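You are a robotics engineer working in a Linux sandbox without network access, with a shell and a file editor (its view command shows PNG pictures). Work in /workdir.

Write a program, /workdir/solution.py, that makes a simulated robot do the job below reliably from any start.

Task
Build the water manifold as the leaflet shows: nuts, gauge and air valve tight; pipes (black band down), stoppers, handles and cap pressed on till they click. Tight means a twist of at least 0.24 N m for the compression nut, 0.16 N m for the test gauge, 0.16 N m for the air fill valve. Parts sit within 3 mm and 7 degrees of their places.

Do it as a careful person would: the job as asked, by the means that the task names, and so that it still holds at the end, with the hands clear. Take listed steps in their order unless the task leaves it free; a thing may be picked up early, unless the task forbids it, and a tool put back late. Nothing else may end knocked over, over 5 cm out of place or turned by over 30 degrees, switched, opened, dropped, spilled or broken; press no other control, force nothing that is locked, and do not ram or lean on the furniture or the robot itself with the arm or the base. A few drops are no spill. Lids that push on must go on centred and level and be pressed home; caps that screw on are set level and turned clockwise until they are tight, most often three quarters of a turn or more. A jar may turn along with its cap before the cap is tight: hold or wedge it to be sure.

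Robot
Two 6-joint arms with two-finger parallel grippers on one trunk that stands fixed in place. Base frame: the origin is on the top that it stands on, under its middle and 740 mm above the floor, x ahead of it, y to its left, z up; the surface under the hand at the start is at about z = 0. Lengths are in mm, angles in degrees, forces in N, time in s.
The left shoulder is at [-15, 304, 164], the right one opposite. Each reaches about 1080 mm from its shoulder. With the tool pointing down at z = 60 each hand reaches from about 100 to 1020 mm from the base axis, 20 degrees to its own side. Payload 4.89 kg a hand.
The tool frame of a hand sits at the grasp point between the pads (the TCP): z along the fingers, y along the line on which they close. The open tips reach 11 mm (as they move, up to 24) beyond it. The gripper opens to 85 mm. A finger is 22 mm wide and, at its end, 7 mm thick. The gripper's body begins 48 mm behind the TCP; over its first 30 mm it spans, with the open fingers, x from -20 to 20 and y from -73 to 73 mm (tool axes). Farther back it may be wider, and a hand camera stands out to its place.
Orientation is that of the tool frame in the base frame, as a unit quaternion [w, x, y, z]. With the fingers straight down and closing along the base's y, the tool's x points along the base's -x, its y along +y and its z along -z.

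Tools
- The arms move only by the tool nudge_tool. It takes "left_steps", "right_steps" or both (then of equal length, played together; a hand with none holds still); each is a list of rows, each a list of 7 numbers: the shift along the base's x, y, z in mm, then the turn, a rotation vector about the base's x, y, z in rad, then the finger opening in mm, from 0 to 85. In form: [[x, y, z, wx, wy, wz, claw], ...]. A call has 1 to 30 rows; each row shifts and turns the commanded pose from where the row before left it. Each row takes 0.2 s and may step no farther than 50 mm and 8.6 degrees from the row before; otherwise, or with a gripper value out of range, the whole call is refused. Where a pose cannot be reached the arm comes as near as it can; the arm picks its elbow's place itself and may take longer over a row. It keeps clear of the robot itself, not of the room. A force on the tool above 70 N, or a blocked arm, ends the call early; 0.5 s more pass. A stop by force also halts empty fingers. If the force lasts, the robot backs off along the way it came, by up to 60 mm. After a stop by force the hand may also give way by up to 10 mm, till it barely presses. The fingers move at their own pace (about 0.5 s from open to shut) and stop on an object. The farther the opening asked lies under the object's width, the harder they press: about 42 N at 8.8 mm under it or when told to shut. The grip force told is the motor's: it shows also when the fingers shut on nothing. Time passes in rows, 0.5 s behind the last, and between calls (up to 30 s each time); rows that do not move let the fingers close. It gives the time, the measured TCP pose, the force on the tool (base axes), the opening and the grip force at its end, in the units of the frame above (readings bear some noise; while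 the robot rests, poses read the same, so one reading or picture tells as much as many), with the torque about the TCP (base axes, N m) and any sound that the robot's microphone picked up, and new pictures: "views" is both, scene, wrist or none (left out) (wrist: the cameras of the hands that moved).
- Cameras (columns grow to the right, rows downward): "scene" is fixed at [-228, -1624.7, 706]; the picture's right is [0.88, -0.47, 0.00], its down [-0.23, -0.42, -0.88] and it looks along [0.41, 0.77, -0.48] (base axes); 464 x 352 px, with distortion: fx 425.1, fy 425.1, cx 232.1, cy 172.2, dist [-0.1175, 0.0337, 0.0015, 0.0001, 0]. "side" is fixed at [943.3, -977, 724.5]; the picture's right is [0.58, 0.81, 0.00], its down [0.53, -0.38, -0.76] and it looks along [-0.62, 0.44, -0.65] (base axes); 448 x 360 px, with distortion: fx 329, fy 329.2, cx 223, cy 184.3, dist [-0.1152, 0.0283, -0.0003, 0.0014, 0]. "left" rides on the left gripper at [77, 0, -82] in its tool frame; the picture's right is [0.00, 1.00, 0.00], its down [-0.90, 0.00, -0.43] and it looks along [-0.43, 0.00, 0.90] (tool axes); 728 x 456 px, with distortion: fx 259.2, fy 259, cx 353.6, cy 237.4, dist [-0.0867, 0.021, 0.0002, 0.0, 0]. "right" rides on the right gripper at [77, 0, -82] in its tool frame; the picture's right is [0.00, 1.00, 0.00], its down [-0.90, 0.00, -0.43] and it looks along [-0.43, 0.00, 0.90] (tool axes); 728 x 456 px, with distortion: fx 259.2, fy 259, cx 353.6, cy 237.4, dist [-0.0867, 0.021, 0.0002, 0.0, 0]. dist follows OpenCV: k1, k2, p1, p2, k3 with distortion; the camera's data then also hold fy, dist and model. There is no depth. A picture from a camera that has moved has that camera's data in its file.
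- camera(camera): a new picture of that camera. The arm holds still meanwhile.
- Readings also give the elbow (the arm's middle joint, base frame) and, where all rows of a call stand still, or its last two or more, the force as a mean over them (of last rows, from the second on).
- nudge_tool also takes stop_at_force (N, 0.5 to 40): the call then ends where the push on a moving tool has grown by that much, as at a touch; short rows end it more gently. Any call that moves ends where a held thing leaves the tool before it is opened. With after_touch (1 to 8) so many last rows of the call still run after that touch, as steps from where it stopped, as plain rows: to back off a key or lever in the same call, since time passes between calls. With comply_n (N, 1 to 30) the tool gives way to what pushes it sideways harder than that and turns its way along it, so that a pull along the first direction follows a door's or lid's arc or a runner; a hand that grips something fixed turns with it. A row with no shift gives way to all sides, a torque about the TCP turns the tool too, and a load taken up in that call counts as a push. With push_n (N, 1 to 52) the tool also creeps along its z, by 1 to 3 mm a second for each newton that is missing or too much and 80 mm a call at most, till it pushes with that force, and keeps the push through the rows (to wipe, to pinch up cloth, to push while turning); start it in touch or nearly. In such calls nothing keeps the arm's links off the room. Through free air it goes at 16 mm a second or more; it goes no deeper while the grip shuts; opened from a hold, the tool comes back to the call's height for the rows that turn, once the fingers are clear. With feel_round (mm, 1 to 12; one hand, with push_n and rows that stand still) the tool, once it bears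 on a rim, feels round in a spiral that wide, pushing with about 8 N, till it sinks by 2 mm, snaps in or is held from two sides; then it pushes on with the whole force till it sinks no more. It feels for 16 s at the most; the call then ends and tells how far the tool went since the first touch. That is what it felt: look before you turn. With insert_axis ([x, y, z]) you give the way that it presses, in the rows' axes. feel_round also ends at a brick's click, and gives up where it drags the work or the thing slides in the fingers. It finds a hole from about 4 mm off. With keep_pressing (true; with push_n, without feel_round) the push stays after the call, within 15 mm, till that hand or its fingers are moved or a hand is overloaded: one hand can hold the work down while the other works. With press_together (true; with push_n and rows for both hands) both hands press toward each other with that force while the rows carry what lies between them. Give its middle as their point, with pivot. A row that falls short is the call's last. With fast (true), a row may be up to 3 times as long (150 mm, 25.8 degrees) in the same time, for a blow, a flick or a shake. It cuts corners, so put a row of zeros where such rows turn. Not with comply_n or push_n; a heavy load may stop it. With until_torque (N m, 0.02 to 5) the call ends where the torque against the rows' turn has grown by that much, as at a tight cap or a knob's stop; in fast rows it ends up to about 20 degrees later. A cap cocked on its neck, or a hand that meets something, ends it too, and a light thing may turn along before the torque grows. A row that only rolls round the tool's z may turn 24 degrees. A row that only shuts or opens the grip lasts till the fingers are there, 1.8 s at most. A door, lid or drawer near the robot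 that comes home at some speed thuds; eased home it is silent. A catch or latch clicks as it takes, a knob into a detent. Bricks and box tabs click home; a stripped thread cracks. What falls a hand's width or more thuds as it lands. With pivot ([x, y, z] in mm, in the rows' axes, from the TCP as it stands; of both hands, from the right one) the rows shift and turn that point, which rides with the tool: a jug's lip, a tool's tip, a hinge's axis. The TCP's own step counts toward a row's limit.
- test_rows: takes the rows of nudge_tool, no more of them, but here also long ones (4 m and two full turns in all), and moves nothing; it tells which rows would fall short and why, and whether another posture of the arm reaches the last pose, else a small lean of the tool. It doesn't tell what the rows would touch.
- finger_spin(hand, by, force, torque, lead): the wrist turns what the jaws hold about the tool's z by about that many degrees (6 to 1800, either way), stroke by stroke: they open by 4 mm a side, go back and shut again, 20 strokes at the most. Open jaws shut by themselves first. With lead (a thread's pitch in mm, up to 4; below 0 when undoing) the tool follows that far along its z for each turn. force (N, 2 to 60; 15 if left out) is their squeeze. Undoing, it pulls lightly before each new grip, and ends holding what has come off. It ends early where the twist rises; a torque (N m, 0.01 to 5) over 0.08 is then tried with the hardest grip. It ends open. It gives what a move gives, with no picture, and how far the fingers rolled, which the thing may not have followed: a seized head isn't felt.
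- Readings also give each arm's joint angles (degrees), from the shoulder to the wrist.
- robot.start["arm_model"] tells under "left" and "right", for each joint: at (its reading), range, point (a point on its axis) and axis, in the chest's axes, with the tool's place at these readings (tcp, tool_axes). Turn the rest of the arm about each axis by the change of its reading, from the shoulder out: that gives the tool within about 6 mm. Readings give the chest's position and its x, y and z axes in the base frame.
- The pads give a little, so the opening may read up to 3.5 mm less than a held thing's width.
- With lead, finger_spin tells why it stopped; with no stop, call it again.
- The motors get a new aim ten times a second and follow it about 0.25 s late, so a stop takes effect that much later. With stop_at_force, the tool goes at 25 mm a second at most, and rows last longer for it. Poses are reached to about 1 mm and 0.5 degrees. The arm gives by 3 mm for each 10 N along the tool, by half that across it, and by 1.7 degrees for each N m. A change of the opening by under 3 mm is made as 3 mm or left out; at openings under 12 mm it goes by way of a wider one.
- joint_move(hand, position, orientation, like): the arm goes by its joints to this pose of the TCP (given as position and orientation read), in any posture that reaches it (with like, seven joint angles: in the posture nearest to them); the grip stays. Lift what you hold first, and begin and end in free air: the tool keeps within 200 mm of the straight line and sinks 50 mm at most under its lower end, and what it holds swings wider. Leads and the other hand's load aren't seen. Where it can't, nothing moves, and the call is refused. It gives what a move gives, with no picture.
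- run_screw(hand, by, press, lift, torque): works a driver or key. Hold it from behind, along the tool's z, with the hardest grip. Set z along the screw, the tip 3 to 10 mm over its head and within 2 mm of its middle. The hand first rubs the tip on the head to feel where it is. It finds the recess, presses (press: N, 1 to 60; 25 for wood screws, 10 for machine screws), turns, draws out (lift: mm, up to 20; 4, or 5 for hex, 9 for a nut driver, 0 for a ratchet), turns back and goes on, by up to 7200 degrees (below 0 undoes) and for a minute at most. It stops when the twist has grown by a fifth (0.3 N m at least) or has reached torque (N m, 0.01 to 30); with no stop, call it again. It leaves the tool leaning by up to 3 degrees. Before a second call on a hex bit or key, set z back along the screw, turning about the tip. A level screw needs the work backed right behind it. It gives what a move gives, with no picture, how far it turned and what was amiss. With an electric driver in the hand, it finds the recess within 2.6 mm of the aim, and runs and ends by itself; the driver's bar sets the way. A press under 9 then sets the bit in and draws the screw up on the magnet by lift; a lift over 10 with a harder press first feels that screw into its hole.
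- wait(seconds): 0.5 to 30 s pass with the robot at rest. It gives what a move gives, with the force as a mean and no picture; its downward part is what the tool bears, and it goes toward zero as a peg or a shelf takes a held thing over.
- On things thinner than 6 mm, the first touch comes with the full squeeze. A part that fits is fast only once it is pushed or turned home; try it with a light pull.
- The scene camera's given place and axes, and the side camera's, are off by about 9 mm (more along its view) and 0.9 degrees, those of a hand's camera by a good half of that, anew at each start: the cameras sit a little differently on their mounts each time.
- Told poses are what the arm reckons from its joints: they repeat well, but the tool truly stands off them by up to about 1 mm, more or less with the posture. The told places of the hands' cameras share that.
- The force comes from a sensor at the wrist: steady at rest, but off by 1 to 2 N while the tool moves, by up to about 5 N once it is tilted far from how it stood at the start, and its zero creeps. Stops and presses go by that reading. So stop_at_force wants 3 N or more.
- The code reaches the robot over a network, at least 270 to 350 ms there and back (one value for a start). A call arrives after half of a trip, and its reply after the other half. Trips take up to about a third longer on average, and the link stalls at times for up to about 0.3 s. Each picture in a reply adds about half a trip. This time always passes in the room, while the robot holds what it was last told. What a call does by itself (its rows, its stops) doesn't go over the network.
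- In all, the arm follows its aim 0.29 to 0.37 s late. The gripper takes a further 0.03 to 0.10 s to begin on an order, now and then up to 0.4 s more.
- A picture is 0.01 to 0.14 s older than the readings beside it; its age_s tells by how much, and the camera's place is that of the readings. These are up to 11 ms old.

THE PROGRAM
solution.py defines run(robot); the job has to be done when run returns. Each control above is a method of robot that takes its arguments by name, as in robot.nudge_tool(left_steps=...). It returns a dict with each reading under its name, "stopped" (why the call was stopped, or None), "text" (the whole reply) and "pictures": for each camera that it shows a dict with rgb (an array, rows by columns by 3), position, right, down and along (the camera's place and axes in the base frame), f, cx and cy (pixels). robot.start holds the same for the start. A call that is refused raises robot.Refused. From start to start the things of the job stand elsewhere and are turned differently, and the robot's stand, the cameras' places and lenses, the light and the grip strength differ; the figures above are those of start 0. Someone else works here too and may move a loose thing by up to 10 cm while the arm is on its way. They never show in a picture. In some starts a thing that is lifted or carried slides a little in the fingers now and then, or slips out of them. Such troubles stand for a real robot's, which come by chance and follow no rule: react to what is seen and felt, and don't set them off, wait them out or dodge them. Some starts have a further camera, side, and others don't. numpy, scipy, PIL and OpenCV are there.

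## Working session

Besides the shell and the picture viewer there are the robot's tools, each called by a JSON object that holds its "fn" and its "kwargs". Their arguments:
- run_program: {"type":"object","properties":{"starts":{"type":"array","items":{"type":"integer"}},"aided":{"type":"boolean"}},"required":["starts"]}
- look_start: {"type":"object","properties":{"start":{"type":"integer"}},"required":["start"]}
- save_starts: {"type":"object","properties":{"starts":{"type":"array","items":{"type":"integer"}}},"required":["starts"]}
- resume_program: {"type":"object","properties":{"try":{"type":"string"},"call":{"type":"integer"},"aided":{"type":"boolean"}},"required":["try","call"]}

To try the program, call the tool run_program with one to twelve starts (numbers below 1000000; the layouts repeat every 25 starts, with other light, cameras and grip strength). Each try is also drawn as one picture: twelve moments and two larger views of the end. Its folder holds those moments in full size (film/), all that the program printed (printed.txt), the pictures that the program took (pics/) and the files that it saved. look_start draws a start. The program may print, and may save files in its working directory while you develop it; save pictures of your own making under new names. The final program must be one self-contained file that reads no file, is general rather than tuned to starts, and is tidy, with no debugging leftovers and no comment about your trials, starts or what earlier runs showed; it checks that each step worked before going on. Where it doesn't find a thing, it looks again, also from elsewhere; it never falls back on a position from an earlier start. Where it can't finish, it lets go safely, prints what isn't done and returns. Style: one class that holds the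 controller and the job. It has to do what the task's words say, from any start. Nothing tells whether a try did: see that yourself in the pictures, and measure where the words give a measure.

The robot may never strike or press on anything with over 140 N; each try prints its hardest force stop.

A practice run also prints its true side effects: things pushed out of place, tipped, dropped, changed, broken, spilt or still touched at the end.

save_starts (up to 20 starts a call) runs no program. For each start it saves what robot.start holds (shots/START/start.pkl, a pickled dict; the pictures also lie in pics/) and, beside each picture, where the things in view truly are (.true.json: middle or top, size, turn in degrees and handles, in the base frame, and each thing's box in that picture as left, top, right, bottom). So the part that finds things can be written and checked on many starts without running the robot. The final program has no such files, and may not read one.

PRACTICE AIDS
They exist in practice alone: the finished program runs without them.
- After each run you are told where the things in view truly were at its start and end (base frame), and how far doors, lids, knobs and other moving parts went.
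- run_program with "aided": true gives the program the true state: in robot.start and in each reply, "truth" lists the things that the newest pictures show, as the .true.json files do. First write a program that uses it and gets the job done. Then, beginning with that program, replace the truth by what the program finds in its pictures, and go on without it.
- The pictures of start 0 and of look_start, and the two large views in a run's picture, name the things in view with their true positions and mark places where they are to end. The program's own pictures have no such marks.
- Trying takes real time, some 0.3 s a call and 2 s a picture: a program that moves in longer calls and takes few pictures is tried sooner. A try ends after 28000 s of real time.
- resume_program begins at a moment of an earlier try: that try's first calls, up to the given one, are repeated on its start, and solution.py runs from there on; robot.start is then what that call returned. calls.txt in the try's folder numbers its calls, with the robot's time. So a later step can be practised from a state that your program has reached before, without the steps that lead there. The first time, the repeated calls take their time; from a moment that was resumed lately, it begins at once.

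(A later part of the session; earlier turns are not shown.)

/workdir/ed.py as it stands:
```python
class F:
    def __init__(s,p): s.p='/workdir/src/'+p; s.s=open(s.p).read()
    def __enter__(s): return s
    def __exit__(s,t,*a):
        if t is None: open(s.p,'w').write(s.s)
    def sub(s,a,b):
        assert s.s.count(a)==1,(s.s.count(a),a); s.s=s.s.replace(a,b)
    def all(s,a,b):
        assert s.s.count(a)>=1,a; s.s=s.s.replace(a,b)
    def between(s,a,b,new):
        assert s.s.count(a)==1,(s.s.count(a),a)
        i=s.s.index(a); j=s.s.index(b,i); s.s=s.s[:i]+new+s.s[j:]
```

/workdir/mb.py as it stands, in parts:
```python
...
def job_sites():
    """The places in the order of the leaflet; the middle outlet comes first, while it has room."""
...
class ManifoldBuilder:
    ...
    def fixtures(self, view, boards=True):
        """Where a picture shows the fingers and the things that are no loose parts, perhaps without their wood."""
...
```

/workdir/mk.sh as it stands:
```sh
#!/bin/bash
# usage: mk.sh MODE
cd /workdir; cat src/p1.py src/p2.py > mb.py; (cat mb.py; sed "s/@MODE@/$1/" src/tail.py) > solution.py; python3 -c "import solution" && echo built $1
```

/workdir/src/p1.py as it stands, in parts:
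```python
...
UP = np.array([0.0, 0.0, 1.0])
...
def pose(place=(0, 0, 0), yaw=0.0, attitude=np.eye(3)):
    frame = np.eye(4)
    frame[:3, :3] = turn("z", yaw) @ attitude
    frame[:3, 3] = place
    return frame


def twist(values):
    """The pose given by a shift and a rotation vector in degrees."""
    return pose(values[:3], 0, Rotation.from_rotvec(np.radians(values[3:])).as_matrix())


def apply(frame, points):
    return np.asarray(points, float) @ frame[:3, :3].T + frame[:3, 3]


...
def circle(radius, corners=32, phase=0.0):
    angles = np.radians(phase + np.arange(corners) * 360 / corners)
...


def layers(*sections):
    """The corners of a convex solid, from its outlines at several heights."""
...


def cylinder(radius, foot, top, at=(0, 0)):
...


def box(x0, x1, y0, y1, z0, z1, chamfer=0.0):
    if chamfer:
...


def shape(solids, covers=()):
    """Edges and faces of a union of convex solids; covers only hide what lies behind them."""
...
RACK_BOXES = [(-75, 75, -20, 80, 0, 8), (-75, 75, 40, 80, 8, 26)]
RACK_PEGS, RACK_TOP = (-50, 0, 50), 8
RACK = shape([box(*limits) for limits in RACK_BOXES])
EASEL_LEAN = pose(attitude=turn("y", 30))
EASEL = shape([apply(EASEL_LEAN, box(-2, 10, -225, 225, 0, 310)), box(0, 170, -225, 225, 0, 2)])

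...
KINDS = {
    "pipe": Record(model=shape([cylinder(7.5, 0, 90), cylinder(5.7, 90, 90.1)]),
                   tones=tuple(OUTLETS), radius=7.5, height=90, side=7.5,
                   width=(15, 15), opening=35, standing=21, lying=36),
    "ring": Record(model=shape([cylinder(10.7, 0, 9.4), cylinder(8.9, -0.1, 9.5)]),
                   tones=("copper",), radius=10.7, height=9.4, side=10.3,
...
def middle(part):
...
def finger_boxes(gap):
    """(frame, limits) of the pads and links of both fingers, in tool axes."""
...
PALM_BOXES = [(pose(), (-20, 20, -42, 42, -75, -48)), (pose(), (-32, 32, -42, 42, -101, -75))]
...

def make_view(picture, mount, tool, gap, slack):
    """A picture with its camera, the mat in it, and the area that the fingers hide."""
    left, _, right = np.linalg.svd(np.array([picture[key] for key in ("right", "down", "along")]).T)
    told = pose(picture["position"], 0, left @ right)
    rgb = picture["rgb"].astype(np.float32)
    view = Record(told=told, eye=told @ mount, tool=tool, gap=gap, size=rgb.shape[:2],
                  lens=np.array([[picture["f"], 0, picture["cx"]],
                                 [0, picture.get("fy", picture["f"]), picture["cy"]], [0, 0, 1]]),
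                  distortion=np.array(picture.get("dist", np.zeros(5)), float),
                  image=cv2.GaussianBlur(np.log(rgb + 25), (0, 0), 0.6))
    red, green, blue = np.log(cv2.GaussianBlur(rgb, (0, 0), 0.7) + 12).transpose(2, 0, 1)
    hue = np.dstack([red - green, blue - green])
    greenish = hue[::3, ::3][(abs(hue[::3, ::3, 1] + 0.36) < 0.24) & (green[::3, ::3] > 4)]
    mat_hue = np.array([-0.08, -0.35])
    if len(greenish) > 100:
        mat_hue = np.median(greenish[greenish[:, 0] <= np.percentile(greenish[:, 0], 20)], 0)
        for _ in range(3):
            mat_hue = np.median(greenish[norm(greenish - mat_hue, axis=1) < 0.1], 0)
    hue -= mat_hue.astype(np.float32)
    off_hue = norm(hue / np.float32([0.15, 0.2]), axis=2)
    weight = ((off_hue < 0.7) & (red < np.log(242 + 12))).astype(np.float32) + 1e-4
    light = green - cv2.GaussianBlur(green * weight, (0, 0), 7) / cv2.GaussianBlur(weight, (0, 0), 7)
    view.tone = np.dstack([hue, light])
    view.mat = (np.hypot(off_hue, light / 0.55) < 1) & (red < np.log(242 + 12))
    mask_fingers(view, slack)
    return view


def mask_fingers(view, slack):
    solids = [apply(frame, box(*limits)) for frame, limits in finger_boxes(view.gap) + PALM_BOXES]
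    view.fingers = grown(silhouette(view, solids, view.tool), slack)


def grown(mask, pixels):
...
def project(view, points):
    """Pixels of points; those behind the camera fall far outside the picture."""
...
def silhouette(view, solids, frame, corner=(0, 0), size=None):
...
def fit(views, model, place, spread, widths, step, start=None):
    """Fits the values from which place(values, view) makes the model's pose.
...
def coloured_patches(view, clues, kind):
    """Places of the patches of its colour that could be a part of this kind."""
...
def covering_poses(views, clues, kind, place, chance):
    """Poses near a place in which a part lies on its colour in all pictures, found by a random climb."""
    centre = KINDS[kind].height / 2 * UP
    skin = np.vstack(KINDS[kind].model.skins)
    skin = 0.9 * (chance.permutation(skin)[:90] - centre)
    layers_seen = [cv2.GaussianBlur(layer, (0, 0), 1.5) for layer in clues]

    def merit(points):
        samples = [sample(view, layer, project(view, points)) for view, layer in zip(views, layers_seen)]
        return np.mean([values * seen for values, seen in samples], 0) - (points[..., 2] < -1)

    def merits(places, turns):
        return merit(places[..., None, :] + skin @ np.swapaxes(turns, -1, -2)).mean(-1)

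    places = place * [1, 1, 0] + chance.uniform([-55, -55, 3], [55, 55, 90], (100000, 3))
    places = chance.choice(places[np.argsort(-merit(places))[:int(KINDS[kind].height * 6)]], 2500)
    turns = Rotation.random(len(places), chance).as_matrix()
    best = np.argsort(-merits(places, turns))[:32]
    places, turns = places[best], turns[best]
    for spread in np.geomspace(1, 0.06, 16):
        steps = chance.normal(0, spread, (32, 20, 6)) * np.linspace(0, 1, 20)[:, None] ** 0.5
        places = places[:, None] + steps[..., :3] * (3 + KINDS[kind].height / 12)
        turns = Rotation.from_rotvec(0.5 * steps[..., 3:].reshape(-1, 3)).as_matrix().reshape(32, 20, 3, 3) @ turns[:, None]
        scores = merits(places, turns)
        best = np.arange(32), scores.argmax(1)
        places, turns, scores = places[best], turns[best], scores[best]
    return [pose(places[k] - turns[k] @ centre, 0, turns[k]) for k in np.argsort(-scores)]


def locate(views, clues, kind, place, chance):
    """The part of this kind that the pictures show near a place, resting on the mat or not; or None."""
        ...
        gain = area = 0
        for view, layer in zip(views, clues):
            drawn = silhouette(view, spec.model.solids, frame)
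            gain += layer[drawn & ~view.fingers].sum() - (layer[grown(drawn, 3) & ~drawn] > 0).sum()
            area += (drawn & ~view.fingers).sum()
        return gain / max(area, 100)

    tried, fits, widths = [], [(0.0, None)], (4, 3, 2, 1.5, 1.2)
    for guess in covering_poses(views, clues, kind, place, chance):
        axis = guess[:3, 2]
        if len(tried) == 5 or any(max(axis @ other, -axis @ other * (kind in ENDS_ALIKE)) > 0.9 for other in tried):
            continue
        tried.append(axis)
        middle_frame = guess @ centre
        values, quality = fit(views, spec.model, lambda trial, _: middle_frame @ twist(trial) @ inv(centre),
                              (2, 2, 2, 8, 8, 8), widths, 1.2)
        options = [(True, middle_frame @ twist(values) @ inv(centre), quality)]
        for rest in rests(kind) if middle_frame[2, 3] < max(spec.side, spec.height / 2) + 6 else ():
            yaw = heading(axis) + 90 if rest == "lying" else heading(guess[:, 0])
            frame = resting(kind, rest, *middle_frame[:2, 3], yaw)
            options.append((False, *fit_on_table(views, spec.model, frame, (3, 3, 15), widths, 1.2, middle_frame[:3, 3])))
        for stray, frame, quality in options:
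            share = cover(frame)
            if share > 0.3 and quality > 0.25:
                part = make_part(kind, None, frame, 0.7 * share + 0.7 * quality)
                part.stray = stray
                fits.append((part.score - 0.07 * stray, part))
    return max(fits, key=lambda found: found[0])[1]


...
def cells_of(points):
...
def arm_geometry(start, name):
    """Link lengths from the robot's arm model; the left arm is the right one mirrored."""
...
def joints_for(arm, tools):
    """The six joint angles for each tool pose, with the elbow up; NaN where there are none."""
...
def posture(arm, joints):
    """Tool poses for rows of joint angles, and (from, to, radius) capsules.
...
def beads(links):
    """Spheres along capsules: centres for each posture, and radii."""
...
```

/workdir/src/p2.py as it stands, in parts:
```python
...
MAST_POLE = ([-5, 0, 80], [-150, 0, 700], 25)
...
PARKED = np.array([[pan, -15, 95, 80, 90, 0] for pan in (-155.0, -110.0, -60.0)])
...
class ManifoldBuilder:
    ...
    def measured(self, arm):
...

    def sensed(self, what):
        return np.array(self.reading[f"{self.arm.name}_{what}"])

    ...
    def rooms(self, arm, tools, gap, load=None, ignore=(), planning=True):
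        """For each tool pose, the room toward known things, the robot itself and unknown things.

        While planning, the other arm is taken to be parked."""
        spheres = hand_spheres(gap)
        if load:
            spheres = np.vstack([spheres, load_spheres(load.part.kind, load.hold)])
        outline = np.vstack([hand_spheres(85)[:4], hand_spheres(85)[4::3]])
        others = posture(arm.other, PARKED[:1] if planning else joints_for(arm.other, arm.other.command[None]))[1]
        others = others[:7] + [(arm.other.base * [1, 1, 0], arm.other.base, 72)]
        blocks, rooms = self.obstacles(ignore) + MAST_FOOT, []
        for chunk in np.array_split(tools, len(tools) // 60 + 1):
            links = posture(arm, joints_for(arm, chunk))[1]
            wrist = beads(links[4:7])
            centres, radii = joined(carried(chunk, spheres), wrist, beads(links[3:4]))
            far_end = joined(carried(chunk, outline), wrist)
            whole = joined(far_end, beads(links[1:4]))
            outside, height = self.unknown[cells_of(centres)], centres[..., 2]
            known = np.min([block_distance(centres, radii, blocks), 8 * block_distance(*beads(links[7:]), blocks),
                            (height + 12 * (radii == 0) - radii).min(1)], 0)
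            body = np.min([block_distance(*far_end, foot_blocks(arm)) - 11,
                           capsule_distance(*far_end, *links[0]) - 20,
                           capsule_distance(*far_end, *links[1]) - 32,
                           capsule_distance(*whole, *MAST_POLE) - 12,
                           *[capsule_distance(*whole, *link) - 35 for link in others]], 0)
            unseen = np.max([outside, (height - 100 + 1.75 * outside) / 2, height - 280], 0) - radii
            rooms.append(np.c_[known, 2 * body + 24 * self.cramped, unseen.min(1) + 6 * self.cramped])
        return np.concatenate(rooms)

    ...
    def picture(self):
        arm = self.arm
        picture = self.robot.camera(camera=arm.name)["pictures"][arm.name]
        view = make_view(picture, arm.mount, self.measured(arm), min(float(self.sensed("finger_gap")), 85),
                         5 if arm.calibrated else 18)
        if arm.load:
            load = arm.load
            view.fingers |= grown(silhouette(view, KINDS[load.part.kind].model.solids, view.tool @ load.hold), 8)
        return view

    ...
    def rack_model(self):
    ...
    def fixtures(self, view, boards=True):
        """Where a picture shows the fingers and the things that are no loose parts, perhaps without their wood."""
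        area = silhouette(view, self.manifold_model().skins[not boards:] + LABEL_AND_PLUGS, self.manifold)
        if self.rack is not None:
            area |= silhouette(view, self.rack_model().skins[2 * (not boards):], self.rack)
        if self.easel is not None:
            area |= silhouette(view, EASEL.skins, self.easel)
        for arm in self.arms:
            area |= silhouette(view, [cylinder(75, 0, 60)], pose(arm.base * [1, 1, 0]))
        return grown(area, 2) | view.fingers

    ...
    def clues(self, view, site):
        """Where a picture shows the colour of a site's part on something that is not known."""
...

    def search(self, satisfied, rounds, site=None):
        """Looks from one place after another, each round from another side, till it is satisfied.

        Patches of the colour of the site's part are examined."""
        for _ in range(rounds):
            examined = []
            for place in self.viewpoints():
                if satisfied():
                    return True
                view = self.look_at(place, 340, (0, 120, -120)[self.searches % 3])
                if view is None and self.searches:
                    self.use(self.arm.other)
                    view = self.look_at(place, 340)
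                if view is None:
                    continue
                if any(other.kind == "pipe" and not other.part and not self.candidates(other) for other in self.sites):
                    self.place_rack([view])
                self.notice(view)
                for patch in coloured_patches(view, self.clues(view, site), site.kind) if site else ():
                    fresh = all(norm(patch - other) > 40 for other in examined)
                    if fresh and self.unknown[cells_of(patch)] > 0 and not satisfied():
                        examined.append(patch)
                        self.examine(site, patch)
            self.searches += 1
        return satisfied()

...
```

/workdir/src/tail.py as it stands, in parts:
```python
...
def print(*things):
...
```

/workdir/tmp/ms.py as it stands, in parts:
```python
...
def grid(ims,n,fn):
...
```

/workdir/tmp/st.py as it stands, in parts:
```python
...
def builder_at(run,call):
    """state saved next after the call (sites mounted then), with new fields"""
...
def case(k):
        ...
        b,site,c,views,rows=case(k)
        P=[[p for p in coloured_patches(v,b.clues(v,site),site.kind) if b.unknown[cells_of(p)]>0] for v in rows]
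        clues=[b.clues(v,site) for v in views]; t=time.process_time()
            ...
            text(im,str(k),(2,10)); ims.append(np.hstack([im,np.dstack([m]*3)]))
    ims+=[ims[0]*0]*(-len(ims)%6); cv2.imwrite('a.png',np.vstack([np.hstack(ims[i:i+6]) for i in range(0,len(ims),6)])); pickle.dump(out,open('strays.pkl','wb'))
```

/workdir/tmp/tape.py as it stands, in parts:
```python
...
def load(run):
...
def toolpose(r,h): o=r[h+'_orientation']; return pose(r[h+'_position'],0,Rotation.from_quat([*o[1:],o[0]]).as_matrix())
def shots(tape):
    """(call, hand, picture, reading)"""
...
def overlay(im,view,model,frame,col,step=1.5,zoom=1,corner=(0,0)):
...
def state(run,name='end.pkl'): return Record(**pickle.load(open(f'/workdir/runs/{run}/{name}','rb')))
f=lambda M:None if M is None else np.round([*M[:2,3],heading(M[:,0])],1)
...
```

```bash
cd /workdir; python3 - <<'EOF'
from ed import F
with F('p1.py') as f:
    f.sub('''RACK = shape([box(*limits) for limits in RACK_BOXES])
''','''RACK = shape([box(*limits) for limits in RACK_BOXES])
RACK_HOLES = [cylinder(9, 26, 26.5, (x, 60)) for x in RACK_PEGS]
''')
    f.sub('''            if share > 0.3 and quality > 0.25:
''','''            if share > 0.3 and quality > 0.25 and share + quality > 1.05:
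''')
with F('p2.py') as f:
    f.sub('''            area |= silhouette(view, self.rack_model().skins[2 * (not boards):], self.rack)
''','''            area |= silhouette(view, self.rack_model().skins[2 * (not boards):] + RACK_HOLES, self.rack)
''')
    f.sub('''                    fresh = all(norm(patch - other) > 40 for other in examined)
                    if fresh and self.unknown[cells_of(patch)] > 0 and not satisfied():
''','''                    fresh = all(norm(patch - other) > 40 for other in examined)
                    if fresh and self.on_mat(patch) and not satisfied():
''')
    f.sub('''    def search(self, satisfied, rounds, site=None):
''','''    def on_mat(self, place):
        stands = [MAST_POLE[0], *(arm.base for arm in self.arms)]
        return self.unknown[cells_of(place)] > 15 and all(norm((place - stand)[:2]) > 115 for stand in stands)

    def search(self, satisfied, rounds, site=None):
''')
EOF
./mk.sh full; cd tmp; sed -i 's/b.unknown\[cells_of(p)\]>0/b.on_mat(p)/' st.py fp.py; (OMP_NUM_THREADS=1 timeout 560 python3 fp.py > fp.out 2>&1; cp a.png fp.png) & OMP_NUM_THREADS=1 python3 - <<'EOF'
from st import *
b,site,c,views,rows=case(3)
ims=[]
for v in rows[:8]:
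    h=int(259/norm(v.eye[:3,3]-c)*60); x0,y0=np.clip(project(v,c).astype(int)-h,0,[728-2*h,456-2*h])
    cl=b.clues(v,site)
    im=cv2.resize(v.bgr[y0:y0+2*h,x0:x0+2*h],(200,200),interpolation=cv2.INTER_CUBIC); m=cv2.resize(((cl[y0:y0+2*h,x0:x0+2*h]+1)*110).astype(np.uint8),(200,200),interpolation=0)
    ims.append(np.vstack([im,np.dstack([m]*3)]))
cv2.imwrite('b.png',np.hstack(ims))
EOF
wait; cat fp.out
```

```text
built full
235 white stopper - - - | 235 white pipe - - - | 235 white handle - - - | 235 white ring - - - | 235 white nut - - | 235 cap - | 235 gauge - | 235 blue handle  | 235 red pipe  | 
240 white stopper - - - - - - - - | 240 white pipe - - - - - | 240 white handle - - - - - - | 240 white ring - - - - - | 240 white nut - - - | 240 cap  | 240 gauge - - - - | 240 blue handle - - | 240 red pipe  | 
229 white stopper - - - - - - - - - | 229 white pipe - - - - - - | 229 white handle - - - - - - - - | 229 white ring - - - - - - | 229 white nut - - - - | 229 cap  | 229 gauge - - - - | 229 blue handle  | 229 red pipe  | 
231 white stopper - - - - - - | 231 white pipe - - - - | 231 white handle - - - - - - | 231 white ring - - - - - - - - | 231 white nut - - - | 231 cap  | 231 gauge - - - | 231 blue handle  | 231 red pipe  | 
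239 white stopper - - - - | 239 white pipe - - - | 239 white handle - - - - | 239 white ring - - - - - - | 239 white nut - | 239 cap  | 239 gauge - - - | 239 blue handle  | 239 red pipe  | 
238 white stopper - - - - | 238 white pipe - - | 238 white handle - - - | 238 white ring - - - - | 238 white nut - - - | 238 cap  | 238 gauge - - | 238 blue handle  | 238 red pipe  | 
236 white stopper - | 236 white pipe  | 236 white handle - | 236 white ring - - | 236 white nut - - | 236 cap  | 236 gauge  | 236 blue handle  | 236 red pipe  | 
```

View /workdir/tmp/fp.png

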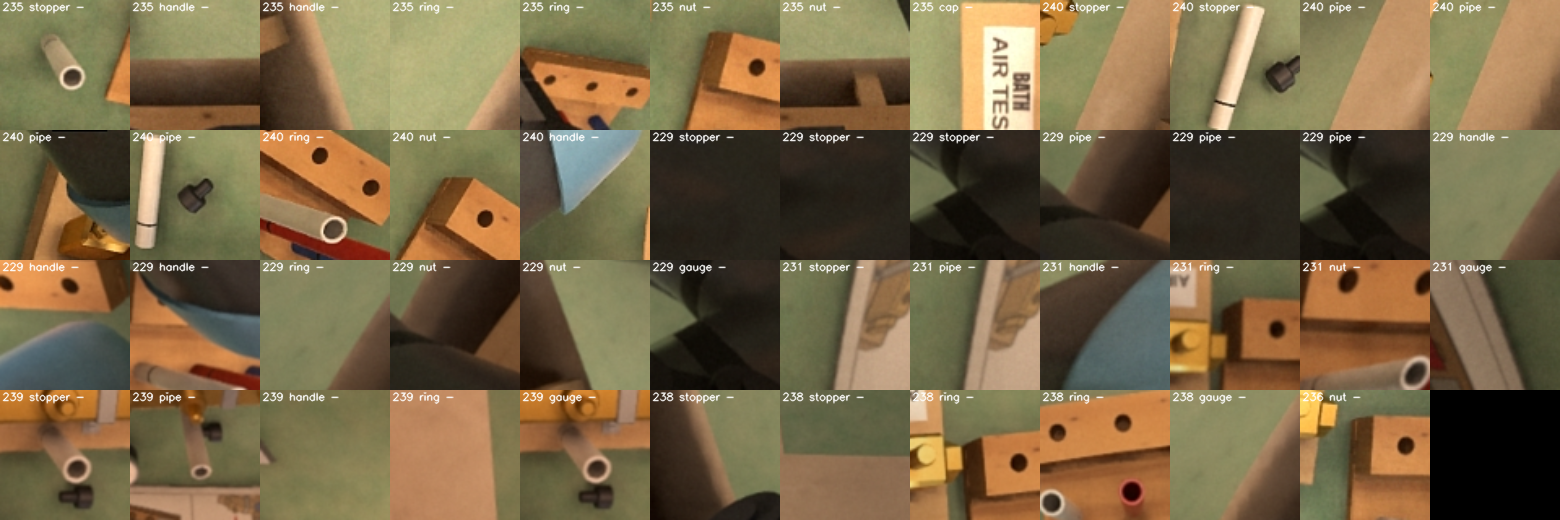

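View /workdir/tmp/b.png

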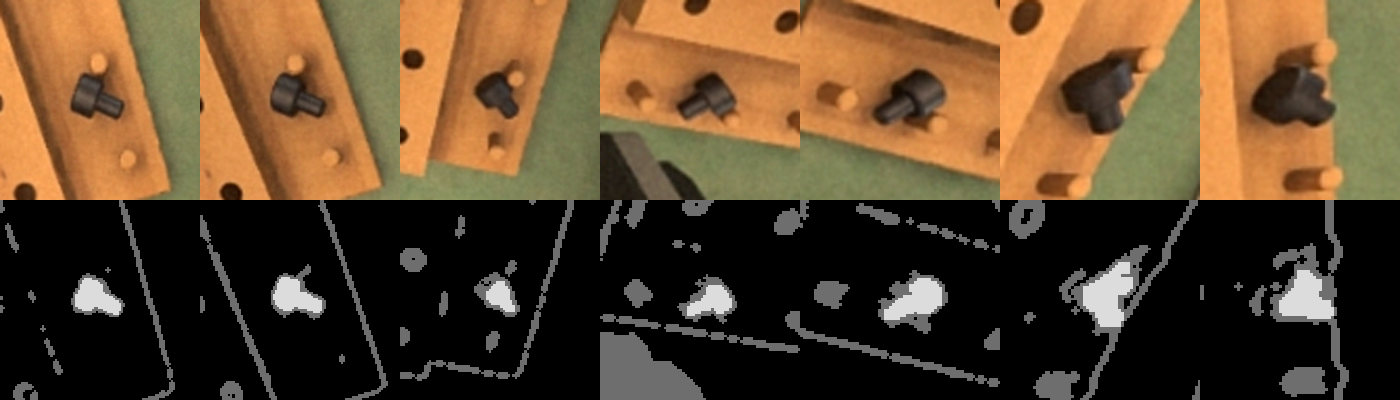

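```bash
cd /workdir; cat tmp/tape.py | head -60; python3 - <<'EOF'
from ed import F
with F('p1.py') as f:
    f.sub('''def make_view(picture, mount, tool, gap, slack):
    """A picture with its camera, the mat in it, and the area that the fingers hide."""''',
'''def make_view(picture, mount, tool, gap, links, slack):
    """A picture with its camera, the mat in it, and the area that the robot itself hides."""''')
    f.sub('''tool=tool, gap=gap, size=rgb.shape[:2],''','''tool=tool, gap=gap, links=links, size=rgb.shape[:2],''')
    f.sub('''    mask_fingers(view, slack)
    return view


def mask_fingers(view, slack):
    solids = [apply(frame, box(*limits)) for frame, limits in finger_boxes(view.gap) + PALM_BOXES]
    view.fingers = grown(silhouette(view, solids, view.tool), slack)
''','''    mask_robot(view, slack)
    return view


def mask_robot(view, slack):
    ball = layers(*[(circle(np.sqrt(1 - z * z), 10), z) for z in (-0.95, -0.6, 0, 0.6, 0.95)])
    (centres,), radii = beads(view.links)
    ahead = apply(inv(view.eye), centres)[:, 2] > radii
    solids = [centre + radius * ball for centre, radius in zip(centres[ahead], radii[ahead])]
    solids += [apply(view.tool @ frame, box(*limits)) for frame, limits in finger_boxes(view.gap) + PALM_BOXES]
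    view.robot = grown(silhouette(view, solids, pose()), slack)
''')
    f.all('view.fingers','view.robot')
    f.sub('''    for guess in covering_poses(views, clues, kind, place, chance):
''','''    for guess in sorted(covering_poses(views, clues, kind, place, chance), key=cover, reverse=True):
''')
    f.sub('''    return [pose(places[k] - turns[k] @ centre, 0, turns[k]) for k in np.argsort(-scores)]
''','''    return [pose(spot - attitude @ centre, 0, attitude) for spot, attitude in zip(places, turns)]
''')
    f.sub('''        scores = merits(places, turns)
        best = np.arange(32), scores.argmax(1)
        places, turns, scores = places[best], turns[best], scores[best]
''','''        best = np.arange(32), merits(places, turns).argmax(1)
        places, turns = places[best], turns[best]
''')
    f.sub('''        turns = Rotation.from_rotvec(0.5 * steps[..., 3:].reshape(-1, 3)).as_matrix().reshape(32, 20, 3, 3) @ turns[:, None]
''','''        swings = Rotation.from_rotvec(0.5 * steps[..., 3:].reshape(-1, 3)).as_matrix()
        turns = swings.reshape(32, 20, 3, 3) @ turns[:, None]
''')
with F('p2.py') as f:
    f.all('view.fingers','view.robot')
    f.all('mask_fingers','mask_robot')
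    f.sub('''        view = make_view(picture, arm.mount, self.measured(arm), min(float(self.sensed("finger_gap")), 85),
                         5 if arm.calibrated else 18)
''','''        links = [link for each in self.arms for link in posture(each, joints_for(each, each.command[None]))[1][:4]]
        view = make_view(picture, arm.mount, self.measured(arm), min(float(self.sensed("finger_gap")), 85),
                         links, 5 if arm.calibrated else 18)
''')
    f.sub('''Where a picture shows the fingers and the things that are no loose parts, perhaps without their wood.''','''Where a picture shows the robot and the things that are no loose parts, perhaps without their wood.''')
EOF
grep -n "fingers" tmp/tape.py tmp/st.py tmp/fp.py
```

```text
import sys,pickle,time,glob; sys.path[:0]=['/workdir']
import numpy as np,cv2
from mb import *
from sheet import sheet
def load(run):
    d=glob.glob(f'/workdir/runs/{run}')[-1] if '*' in run else f'/workdir/runs/{run}'
    out=[]
    with open(d+'/tape.pkl','rb') as f:
        while True:
            try: out.append(pickle.load(f))
            except Exception: break
    return out
def decode(p): return {**p,'rgb':cv2.imdecode(p['rgb'],-1)}
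def toolpose(r,h): o=r[h+'_orientation']; return pose(r[h+'_position'],0,Rotation.from_quat([*o[1:],o[0]]).as_matrix())
def shots(tape):
    """(call, hand, picture, reading)"""
    r=tape[0][2]; out=[]
    for k,(name,a,reply) in enumerate(tape):
        if name=='nudge_tool': r=reply
        if name=='camera': out.append((k,a['camera'],reply['pictures'][a['camera']],r))
    return out
def view_of(shot,mount=None):
    k,h,p,r=shot; p=decode(p)
    v=make_view(p,np.eye(4) if mount is None else mount,toolpose(r,h),min(85,r[h+'_finger_gap']),18 if mount is None else 5); v.bgr=p['rgb'][...,::-1].copy(); v.call=k
    return v
def overlay(im,view,model,frame,col,step=1.5,zoom=1,corner=(0,0)):
    P,_=visible_edges(model,apply(inv(frame),view.eye[:3,3]),step)
    for p in (project(view,apply(frame,P))-corner+0.5)*zoom-0.5: cv2.circle(im,(int(round(p[0])),int(round(p[1]))),0,col,-1)
def text(im,s,u,col=(255,255,255),sc=0.4): cv2.putText(im,s,(int(u[0]),int(u[1])),0,sc,col,1,cv2.LINE_AA)
def state(run,name='end.pkl'): return Record(**pickle.load(open(f'/workdir/runs/{run}/{name}','rb')))
f=lambda M:None if M is None else np.round([*M[:2,3],heading(M[:,0])],1)
class Replay:
    replay=True
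    class Refused(Exception): pass
    def __init__(s,run): s.tape=load(run); s.k=0; s.start=s.out(s.tape[0][2])
    def out(s,r): r=dict(r); r['pictures']={k:decode(p) for k,p in r['pictures'].items()}; return r
    def next(s,name,a):
        s.k+=1
        if s.k>=len(s.tape): raise SystemExit('tape ends')
        n,b,r=s.tape[s.k]
        if n!=name: raise SystemExit(f'diverged at {s.k}')
        return s.out(r)
    def nudge_tool(s,**a): return s.next('nudge_tool',a)
    def camera(s,**a): return s.next('camera',a)
import json,os
def pic_views(run,mount=None):
    d=f'/workdir/runs/{run}/pics/'; out=[]
    cam=None
    for fn in sorted(glob.glob(d+'*_right.json')):
        p=json.load(open(fn)); p['rgb']=cv2.imread(fn[:-4]+'png')[...,::-1].copy()
        a,_,b=np.linalg.svd(np.array([p[k] for k in('right','down','along')]).T); told=pose(p['position'],0,a@b)
        if cam is None:
            s=np.sin(np.radians(25.46)); c=np.cos(np.radians(25.46))
            cam=pose([77,0,-82],0,np.array([[0,1,0],[-c,0,-s],[-s,0,c]]).T); continue
        v=make_view(p,np.eye(4) if mount is None else mount,told@inv(cam),85,18 if mount is None else 5); v.bgr=p['rgb'][...,::-1].copy(); v.call=int(os.path.basename(fn)[:3]); out.append(v)
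    return out
```

```bash
cd /workdir; python3 - <<'EOF'
from ed import F
with F('p2.py') as f:
    f.sub('''        links = [link for each in self.arms for link in posture(each, joints_for(each, each.command[None]))[1][:4]]
''','''        links = self.links(arm)[:4] + self.links(arm.other)[:4]
''')
    f.sub('''        others = posture(arm.other, PARKED[:1] if planning else joints_for(arm.other, arm.other.command[None]))[1]
        others = others[:7] + [(arm.other.base * [1, 1, 0], arm.other.base, 72)]
''','''        others = posture(arm.other, PARKED[:1])[1] if planning else self.links(arm.other)
        others = others[:7] + [(arm.other.base * [1, 1, 0], arm.other.base, 72)]
''')
    f.sub('''    def sensed(self, what):
''','''    def links(self, arm):
        return posture(arm, np.nan_to_num(joints_for(arm, arm.command[None])))[1]

    def sensed(self, what):
''')
s=open('tmp/tape.py').read()
s=s.replace('''v=make_view(p,np.eye(4) if mount is None else mount,toolpose(r,h),min(85,r[h+'_finger_gap']),18 if mount is None else 5)''',
'''links=[l for a in ARMS for l in posture(a,np.nan_to_num(joints_for(a,toolpose(r,a.name)[None])))[1][:4]]
    v=make_view(p,np.eye(4) if mount is None else mount,toolpose(r,h),min(85,r[h+'_finger_gap']),links,18 if mount is None else 5)''')
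s=s.replace('''def view_of(shot,mount=None):''','''ARMS=[arm_geometry(pickle.load(open('/workdir/shots/0/start.pkl','rb')),n) for n in ('right','left')]
def view_of(shot,mount=None):''')
open('tmp/tape.py','w').write(s)
EOF
./mk.sh full; cd tmp; export OMP_NUM_THREADS=1; (timeout 560 python3 fp.py > fp.out 2>&1; cp a.png fp.png) & sed -i "s/cv2.imwrite('a.png'/cv2.imwrite('c.png'/" st.py; python3 st.py; wait; cat fp.out
```

```text
built full
0 229 blue pipe [ 262. -609.   27.] [142, 282, 343] hits 111111111 false 010000000 (array([ 260.8, -609.9,   27.3]), array([-0.19, -0.98, -0.03]), np.float64(1.09), 'stray', np.False_) 0.6s
1 231 white handle [215. -20.   7.] [188, 309, 315] hits 111111100111 false 100000001220 (array([215.5, -20.1,   7. ]), array([1.  , 0.08, 0.  ]), np.float64(0.93), 'lying', False) 0.7s
2 235 white nut [ 390. -331.   16.] [331, 347, 406] hits 1111111 false 0142000 (array([ 389.8, -330.1,   15.7]), array([0.19, 0.98, 0.  ]), np.float64(0.99), 'lying', np.False_) 0.8s
3 235 white stopper [440. 182.  19.] [324, 363, 399] hits 1111111 false 0010001 None 0.5s
4 235 red handle [355.  -9.  21.] [292, 331, 343] hits 111110111 false 000000000 (array([354.8,  -8.6,  19. ]), array([ 0.33, -0.89, -0.3 ]), np.float64(1.04), 'stray', False) 0.3s
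5 236 red pipe [370.  -8.  29.] [282, 311, 331] hits 111111111111111 false 000000000000000 (array([370.7,  -8.3,  26.9]), array([-1.  ,  0.08, -0.03]), np.float64(1.17), 'stray', np.True_) 0.5s
6 238 white stopper [451.  34.  13.] [261, 333, 334] hits 1111001 false 1010103 (array([450.1,  34.2,  12. ]), array([0.48, 0.06, 0.88]), np.float64(0.85), 'stray', False) 0.6s
7 239 white pipe [360. -14.  65.] [221, 246, 285] hits 111111110000 false 000000001000 (array([359.5, -14.9,  66.9]), array([ 0.01,  0.02, -1.  ]), np.float64(0.78), 'stray', np.True_) 0.5s
8 239 blue pipe [450. 121.   7.] [336, 373, 386] hits 11111 false 00000 (array([450.7, 120.7,   7.5]), array([-0.46, -0.89,  0.  ]), np.float64(1.21), 'lying', np.True_) 0.5s
9 240 white pipe [151. -95.   7.] [290, 336, 355] hits 111111111 false 120010011 (array([150.4, -94.6,   7.5]), array([ 0.98, -0.19,  0.  ]), np.float64(1.22), 'lying', np.True_) 0.5s
10 240 white stopper [ 243. -173.   34.] [312, 329, 379] hits 111110 false 444140 (array([ 243.2, -172.9,   32.8]), array([-0.01, -0.03, -1.  ]), np.float64(0.9), 'stray', False) 0.5s
11 229 red pipe [ 195. -444.    7.] [327, 340, 346] hits 111111111 false 000000000 (array([ 194.6, -444. ,    7.5]), array([-0.76,  0.65,  0.  ]), np.float64(1.23), 'lying', np.True_) 0.5s
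12 236 valve [349. 119.  15.] [322, 339, 360] hits 1111111111 false 3111001142 (array([363.6, 110.5,  11.7]), array([0.59, 0.8 , 0.  ]), np.float64(1.01), 'lying', False) 0.7s
235 white stopper - - - | 235 white pipe - - - | 235 white handle - - - | 235 white ring - - - | 235 white nut - - | 235 cap - | 235 gauge - | 235 blue handle  | 235 red pipe  | 
240 white stopper - - - - - - - - - | 240 white pipe - - - - - - | 240 white handle - - - - - - - | 240 white ring - - - - - | 240 white nut - - - | 240 cap  | 240 gauge - - - - - | 240 blue handle - | 240 red pipe  | 
229 white stopper - - - - | 229 white pipe - - - | 229 white handle 0.80 - - | 229 white ring - - - - - | 229 white nut - - - - | 229 cap  | 229 gauge - | 229 blue handle  | 229 red pipe  | 
231 white stopper - - - - - - | 231 white pipe - - - - | 231 white handle - - - - - | 231 white ring - - - - - - - | 231 white nut - - | 231 cap  | 231 gauge - - | 231 blue handle  | 231 red pipe  | 
239 white stopper - - - - | 239 white pipe - - - | 239 white handle - - - - | 239 white ring - - - - - - | 239 white nut - | 239 cap  | 239 gauge - - - | 239 blue handle  | 239 red pipe  | 
238 white stopper - - - - | 238 white pipe - - | 238 white handle - - - | 238 white ring - - - - | 238 white nut - - - | 238 cap  | 238 gauge - - | 238 blue handle  | 238 red pipe  | 
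236 white stopper - | 236 white pipe  | 236 white handle - | 236 white ring - - | 236 white nut - - | 236 cap  | 236 gauge  | 236 blue handle  | 236 red pipe  | 
```

View /workdir/tmp/fp.png

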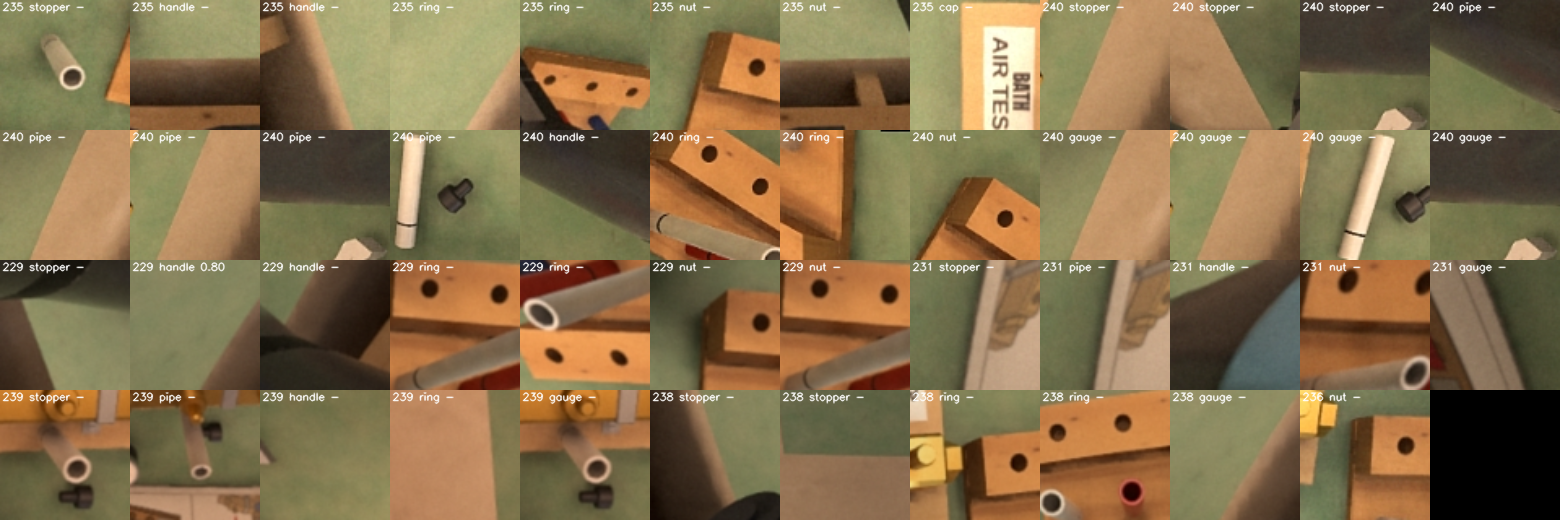

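```bash
cd /workdir/tmp; export OMP_NUM_THREADS=1; python3 - <<'EOF'
from st import *
ims=[]
for run in ('240','229','231'):
    run='013_start'+run; b=builder_at(run,0); Sh=shots(load(run))[:12]
    for s in Sh[1:12:2]:
        v=view_of(s,[a for a in b.arms if a.name==s[1]][0].mount); im=v.bgr.copy()
        m=b.fixtures(v,boards=False); cs,_=cv2.findContours(m.astype(np.uint8),cv2.RETR_LIST,cv2.CHAIN_APPROX_NONE); cv2.drawContours(im,cs,-1,(255,255,0),2)
        site=[s for s in mb.job_sites() if s.name=='white stopper'][0]
        for p in coloured_patches(v,b.clues(v,site),site.kind):
            if b.on_mat(p): cv2.circle(im,tuple(project(v,p).astype(int)),12,(0,0,255),3)
        ims.append(cv2.resize(im,(364,228),interpolation=cv2.INTER_AREA))
from ms import grid; grid(ims[:16],4,'b.png')
EOF
```

```text
(no output)
```

View /workdir/tmp/b.png

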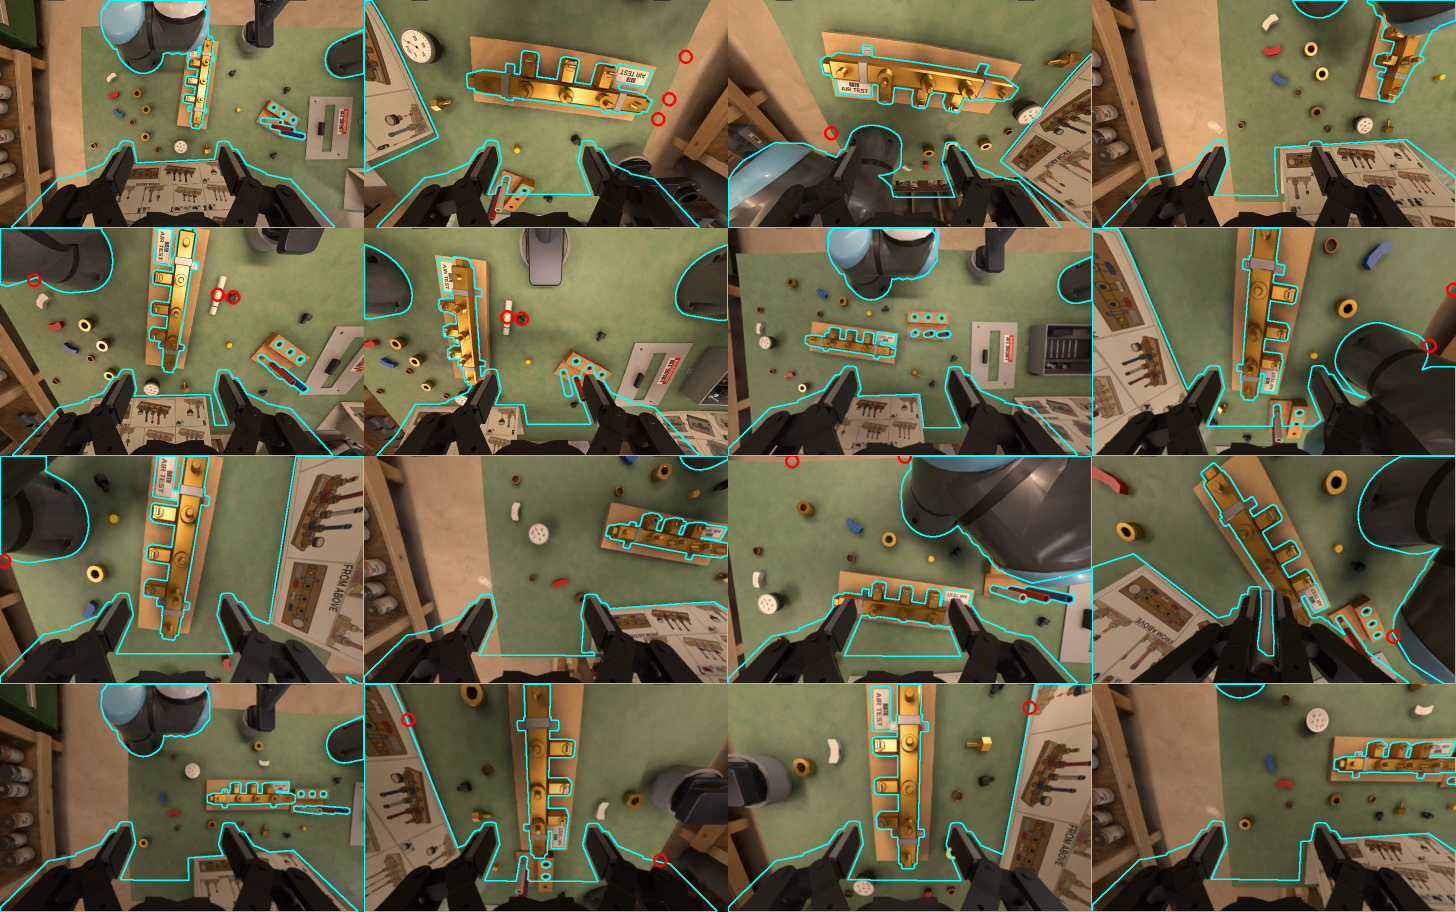

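```bash
cd /workdir; python3 - <<'EOF'
from ed import F
with F('p2.py') as f:
    f.sub("self.unknown[cells_of(place)] > 15 and","self.unknown[cells_of(place)] > 35 and")
EOF
./mk.sh full; cd tmp; export OMP_NUM_THREADS=1; python3 - <<'EOF'
from st import *
b,site,c,views,rows=case(3)
clues=[b.clues(v,site) for v in views]; spec=KINDS['stopper']; centre=pose(spec.height/2*UP)
def cover(frame):
    gain = area = 0
    for view, layer in zip(views, clues):
        drawn = silhouette(view, spec.model.solids, frame)
        gain += layer[drawn & ~view.robot].sum() - (layer[grown(drawn, 3) & ~drawn] > 0).sum()
        area += (drawn & ~view.robot).sum()
    return gain / max(area, 100)
G=sorted(covering_poses(views,clues,'stopper',c+[8,-8,0],b.chance),key=cover,reverse=True)
ims=[]
for g in G[:32:4]:
    m=g@centre
    values,q=fit(views,spec.model,lambda t,_:m@twist(t)@inv(centre),(2,2,2,8,8,8),(4,3,2,1.5,1.2),1.2)
    fr=m@twist(values)@inv(centre)
    print(m[:3,3].round(1),m[:3,2].round(2),round(cover(g),2),'->',(fr@centre)[:3,3].round(1),fr[:3,2].round(2),round(q,2),round(cover(fr),2))
    col=[]
    for v in views:
        h=20; x0,y0=project(v,c).astype(int)-h; im=cv2.resize(v.bgr[y0:y0+2*h,x0:x0+2*h],(160,160),interpolation=cv2.INTER_CUBIC); overlay(im,v,spec.model,fr,(255,255,0),1,4,(x0,y0)); col.append(im)
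    ims.append(np.vstack(col))
cv2.imwrite('b.png',np.hstack(ims)); print([v.call for v in views],[v.call for v in rows])
EOF
```

```text
built full
[438.2 186.1  17.2] [ 0.25 -0.09 -0.96] 0.23 -> [436.7 187.8  17.8] [ 0.33 -0.   -0.94] 0.42 0.19
[439.2 187.7  16.5] [ 0.17 -0.08 -0.98] 0.21 -> [438.2 189.2  17.8] [ 0.25 -0.11 -0.96] 0.41 0.17
[439.4 186.3  16.7] [ 0.35 -0.12 -0.93] 0.19 -> [437.1 187.6  19.3] [ 0.38 -0.05 -0.92] 0.39 0.23
[439.2 186.8  16.5] [ 0.34 -0.05 -0.94] 0.18 -> [436.8 187.6  16.8] [ 0.32  0.03 -0.95] 0.43 0.18
[439.7 186.9  15.9] [ 0.33 -0.11 -0.94] 0.17 -> [437.  187.8  19.1] [ 0.38 -0.04 -0.93] 0.41 0.23
[439.8 186.5  15.9] [ 0.36 -0.04 -0.93] 0.14 -> [437.1 187.7  19. ] [ 0.39 -0.05 -0.92] 0.41 0.22
[437.7 185.4  23. ] [-0.08 -0.28  0.96] 0.12 -> [438.3 188.   21.8] [ 0.11 -0.41  0.9 ] 0.39 0.14
[437.  185.7  22.3] [-0.14 -0.35  0.93] 0.1 -> [436.  186.5  17.7] [-0.18 -0.34  0.92] 0.42 0.11
[336, 340, 358] [336, 334, 340, 358, 376, 342, 347]
```

View /workdir/tmp/b.png

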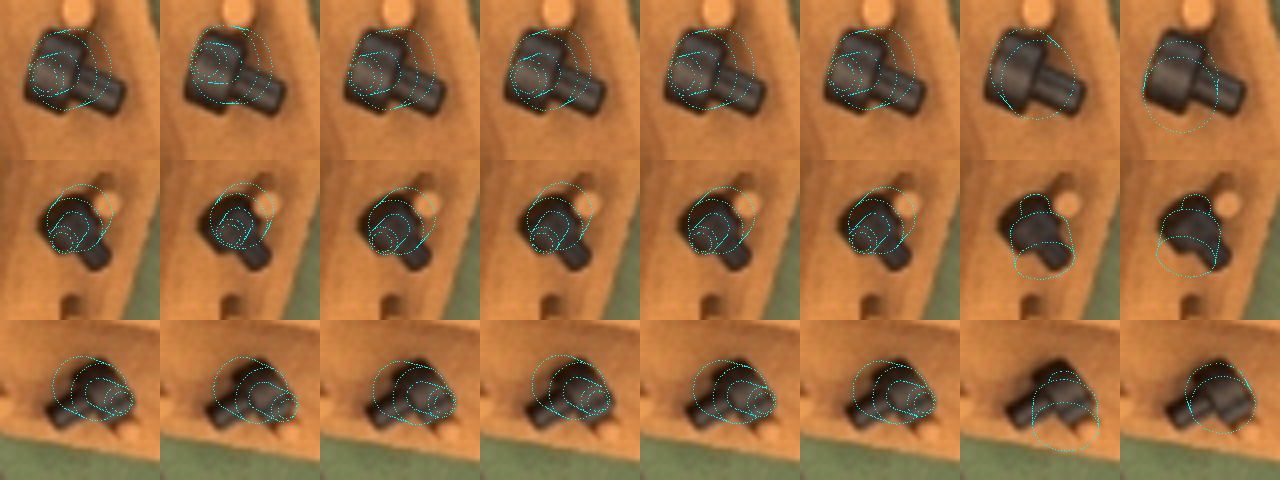

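```bash
cd /workdir/tmp; export OMP_NUM_THREADS=1; python3 - <<'EOF'
from st import *
b,site,c,views,rows=case(3)
print([(a.name,a.calibrated) for a in b.arms],[(s[0],s[1]) for s in shots(load('013_start235')) if 330<s[0]<380])
e=state('013_start235'); M={a.name:a.mount for a in e.arms}; print([(a.name,a.calibrated) for a in e.arms])
V=[view_of(s,M[s[1]]) for s in shots(load('013_start235')) if s[0] in (336,340,358)]
p=locate(V,[b.clues(v,site) for v in V],'stopper',c+[8,-8,0],b.chance); print(p and (middle(p),p.pose[:3,2],p.score))
EOF
```

```text
[('right', True), ('left', False)] [(334, 'right'), (336, 'right'), (338, 'right'), (340, 'right'), (342, 'right'), (344, 'right'), (347, 'right'), (350, 'right'), (352, 'right'), (354, 'right'), (356, 'right'), (358, 'right'), (360, 'right'), (362, 'right'), (364, 'right'), (366, 'right'), (368, 'right'), (370, 'right'), (372, 'right'), (374, 'right'), (376, 'right'), (378, 'right')]
[('right', True), ('left', False)]
None
```

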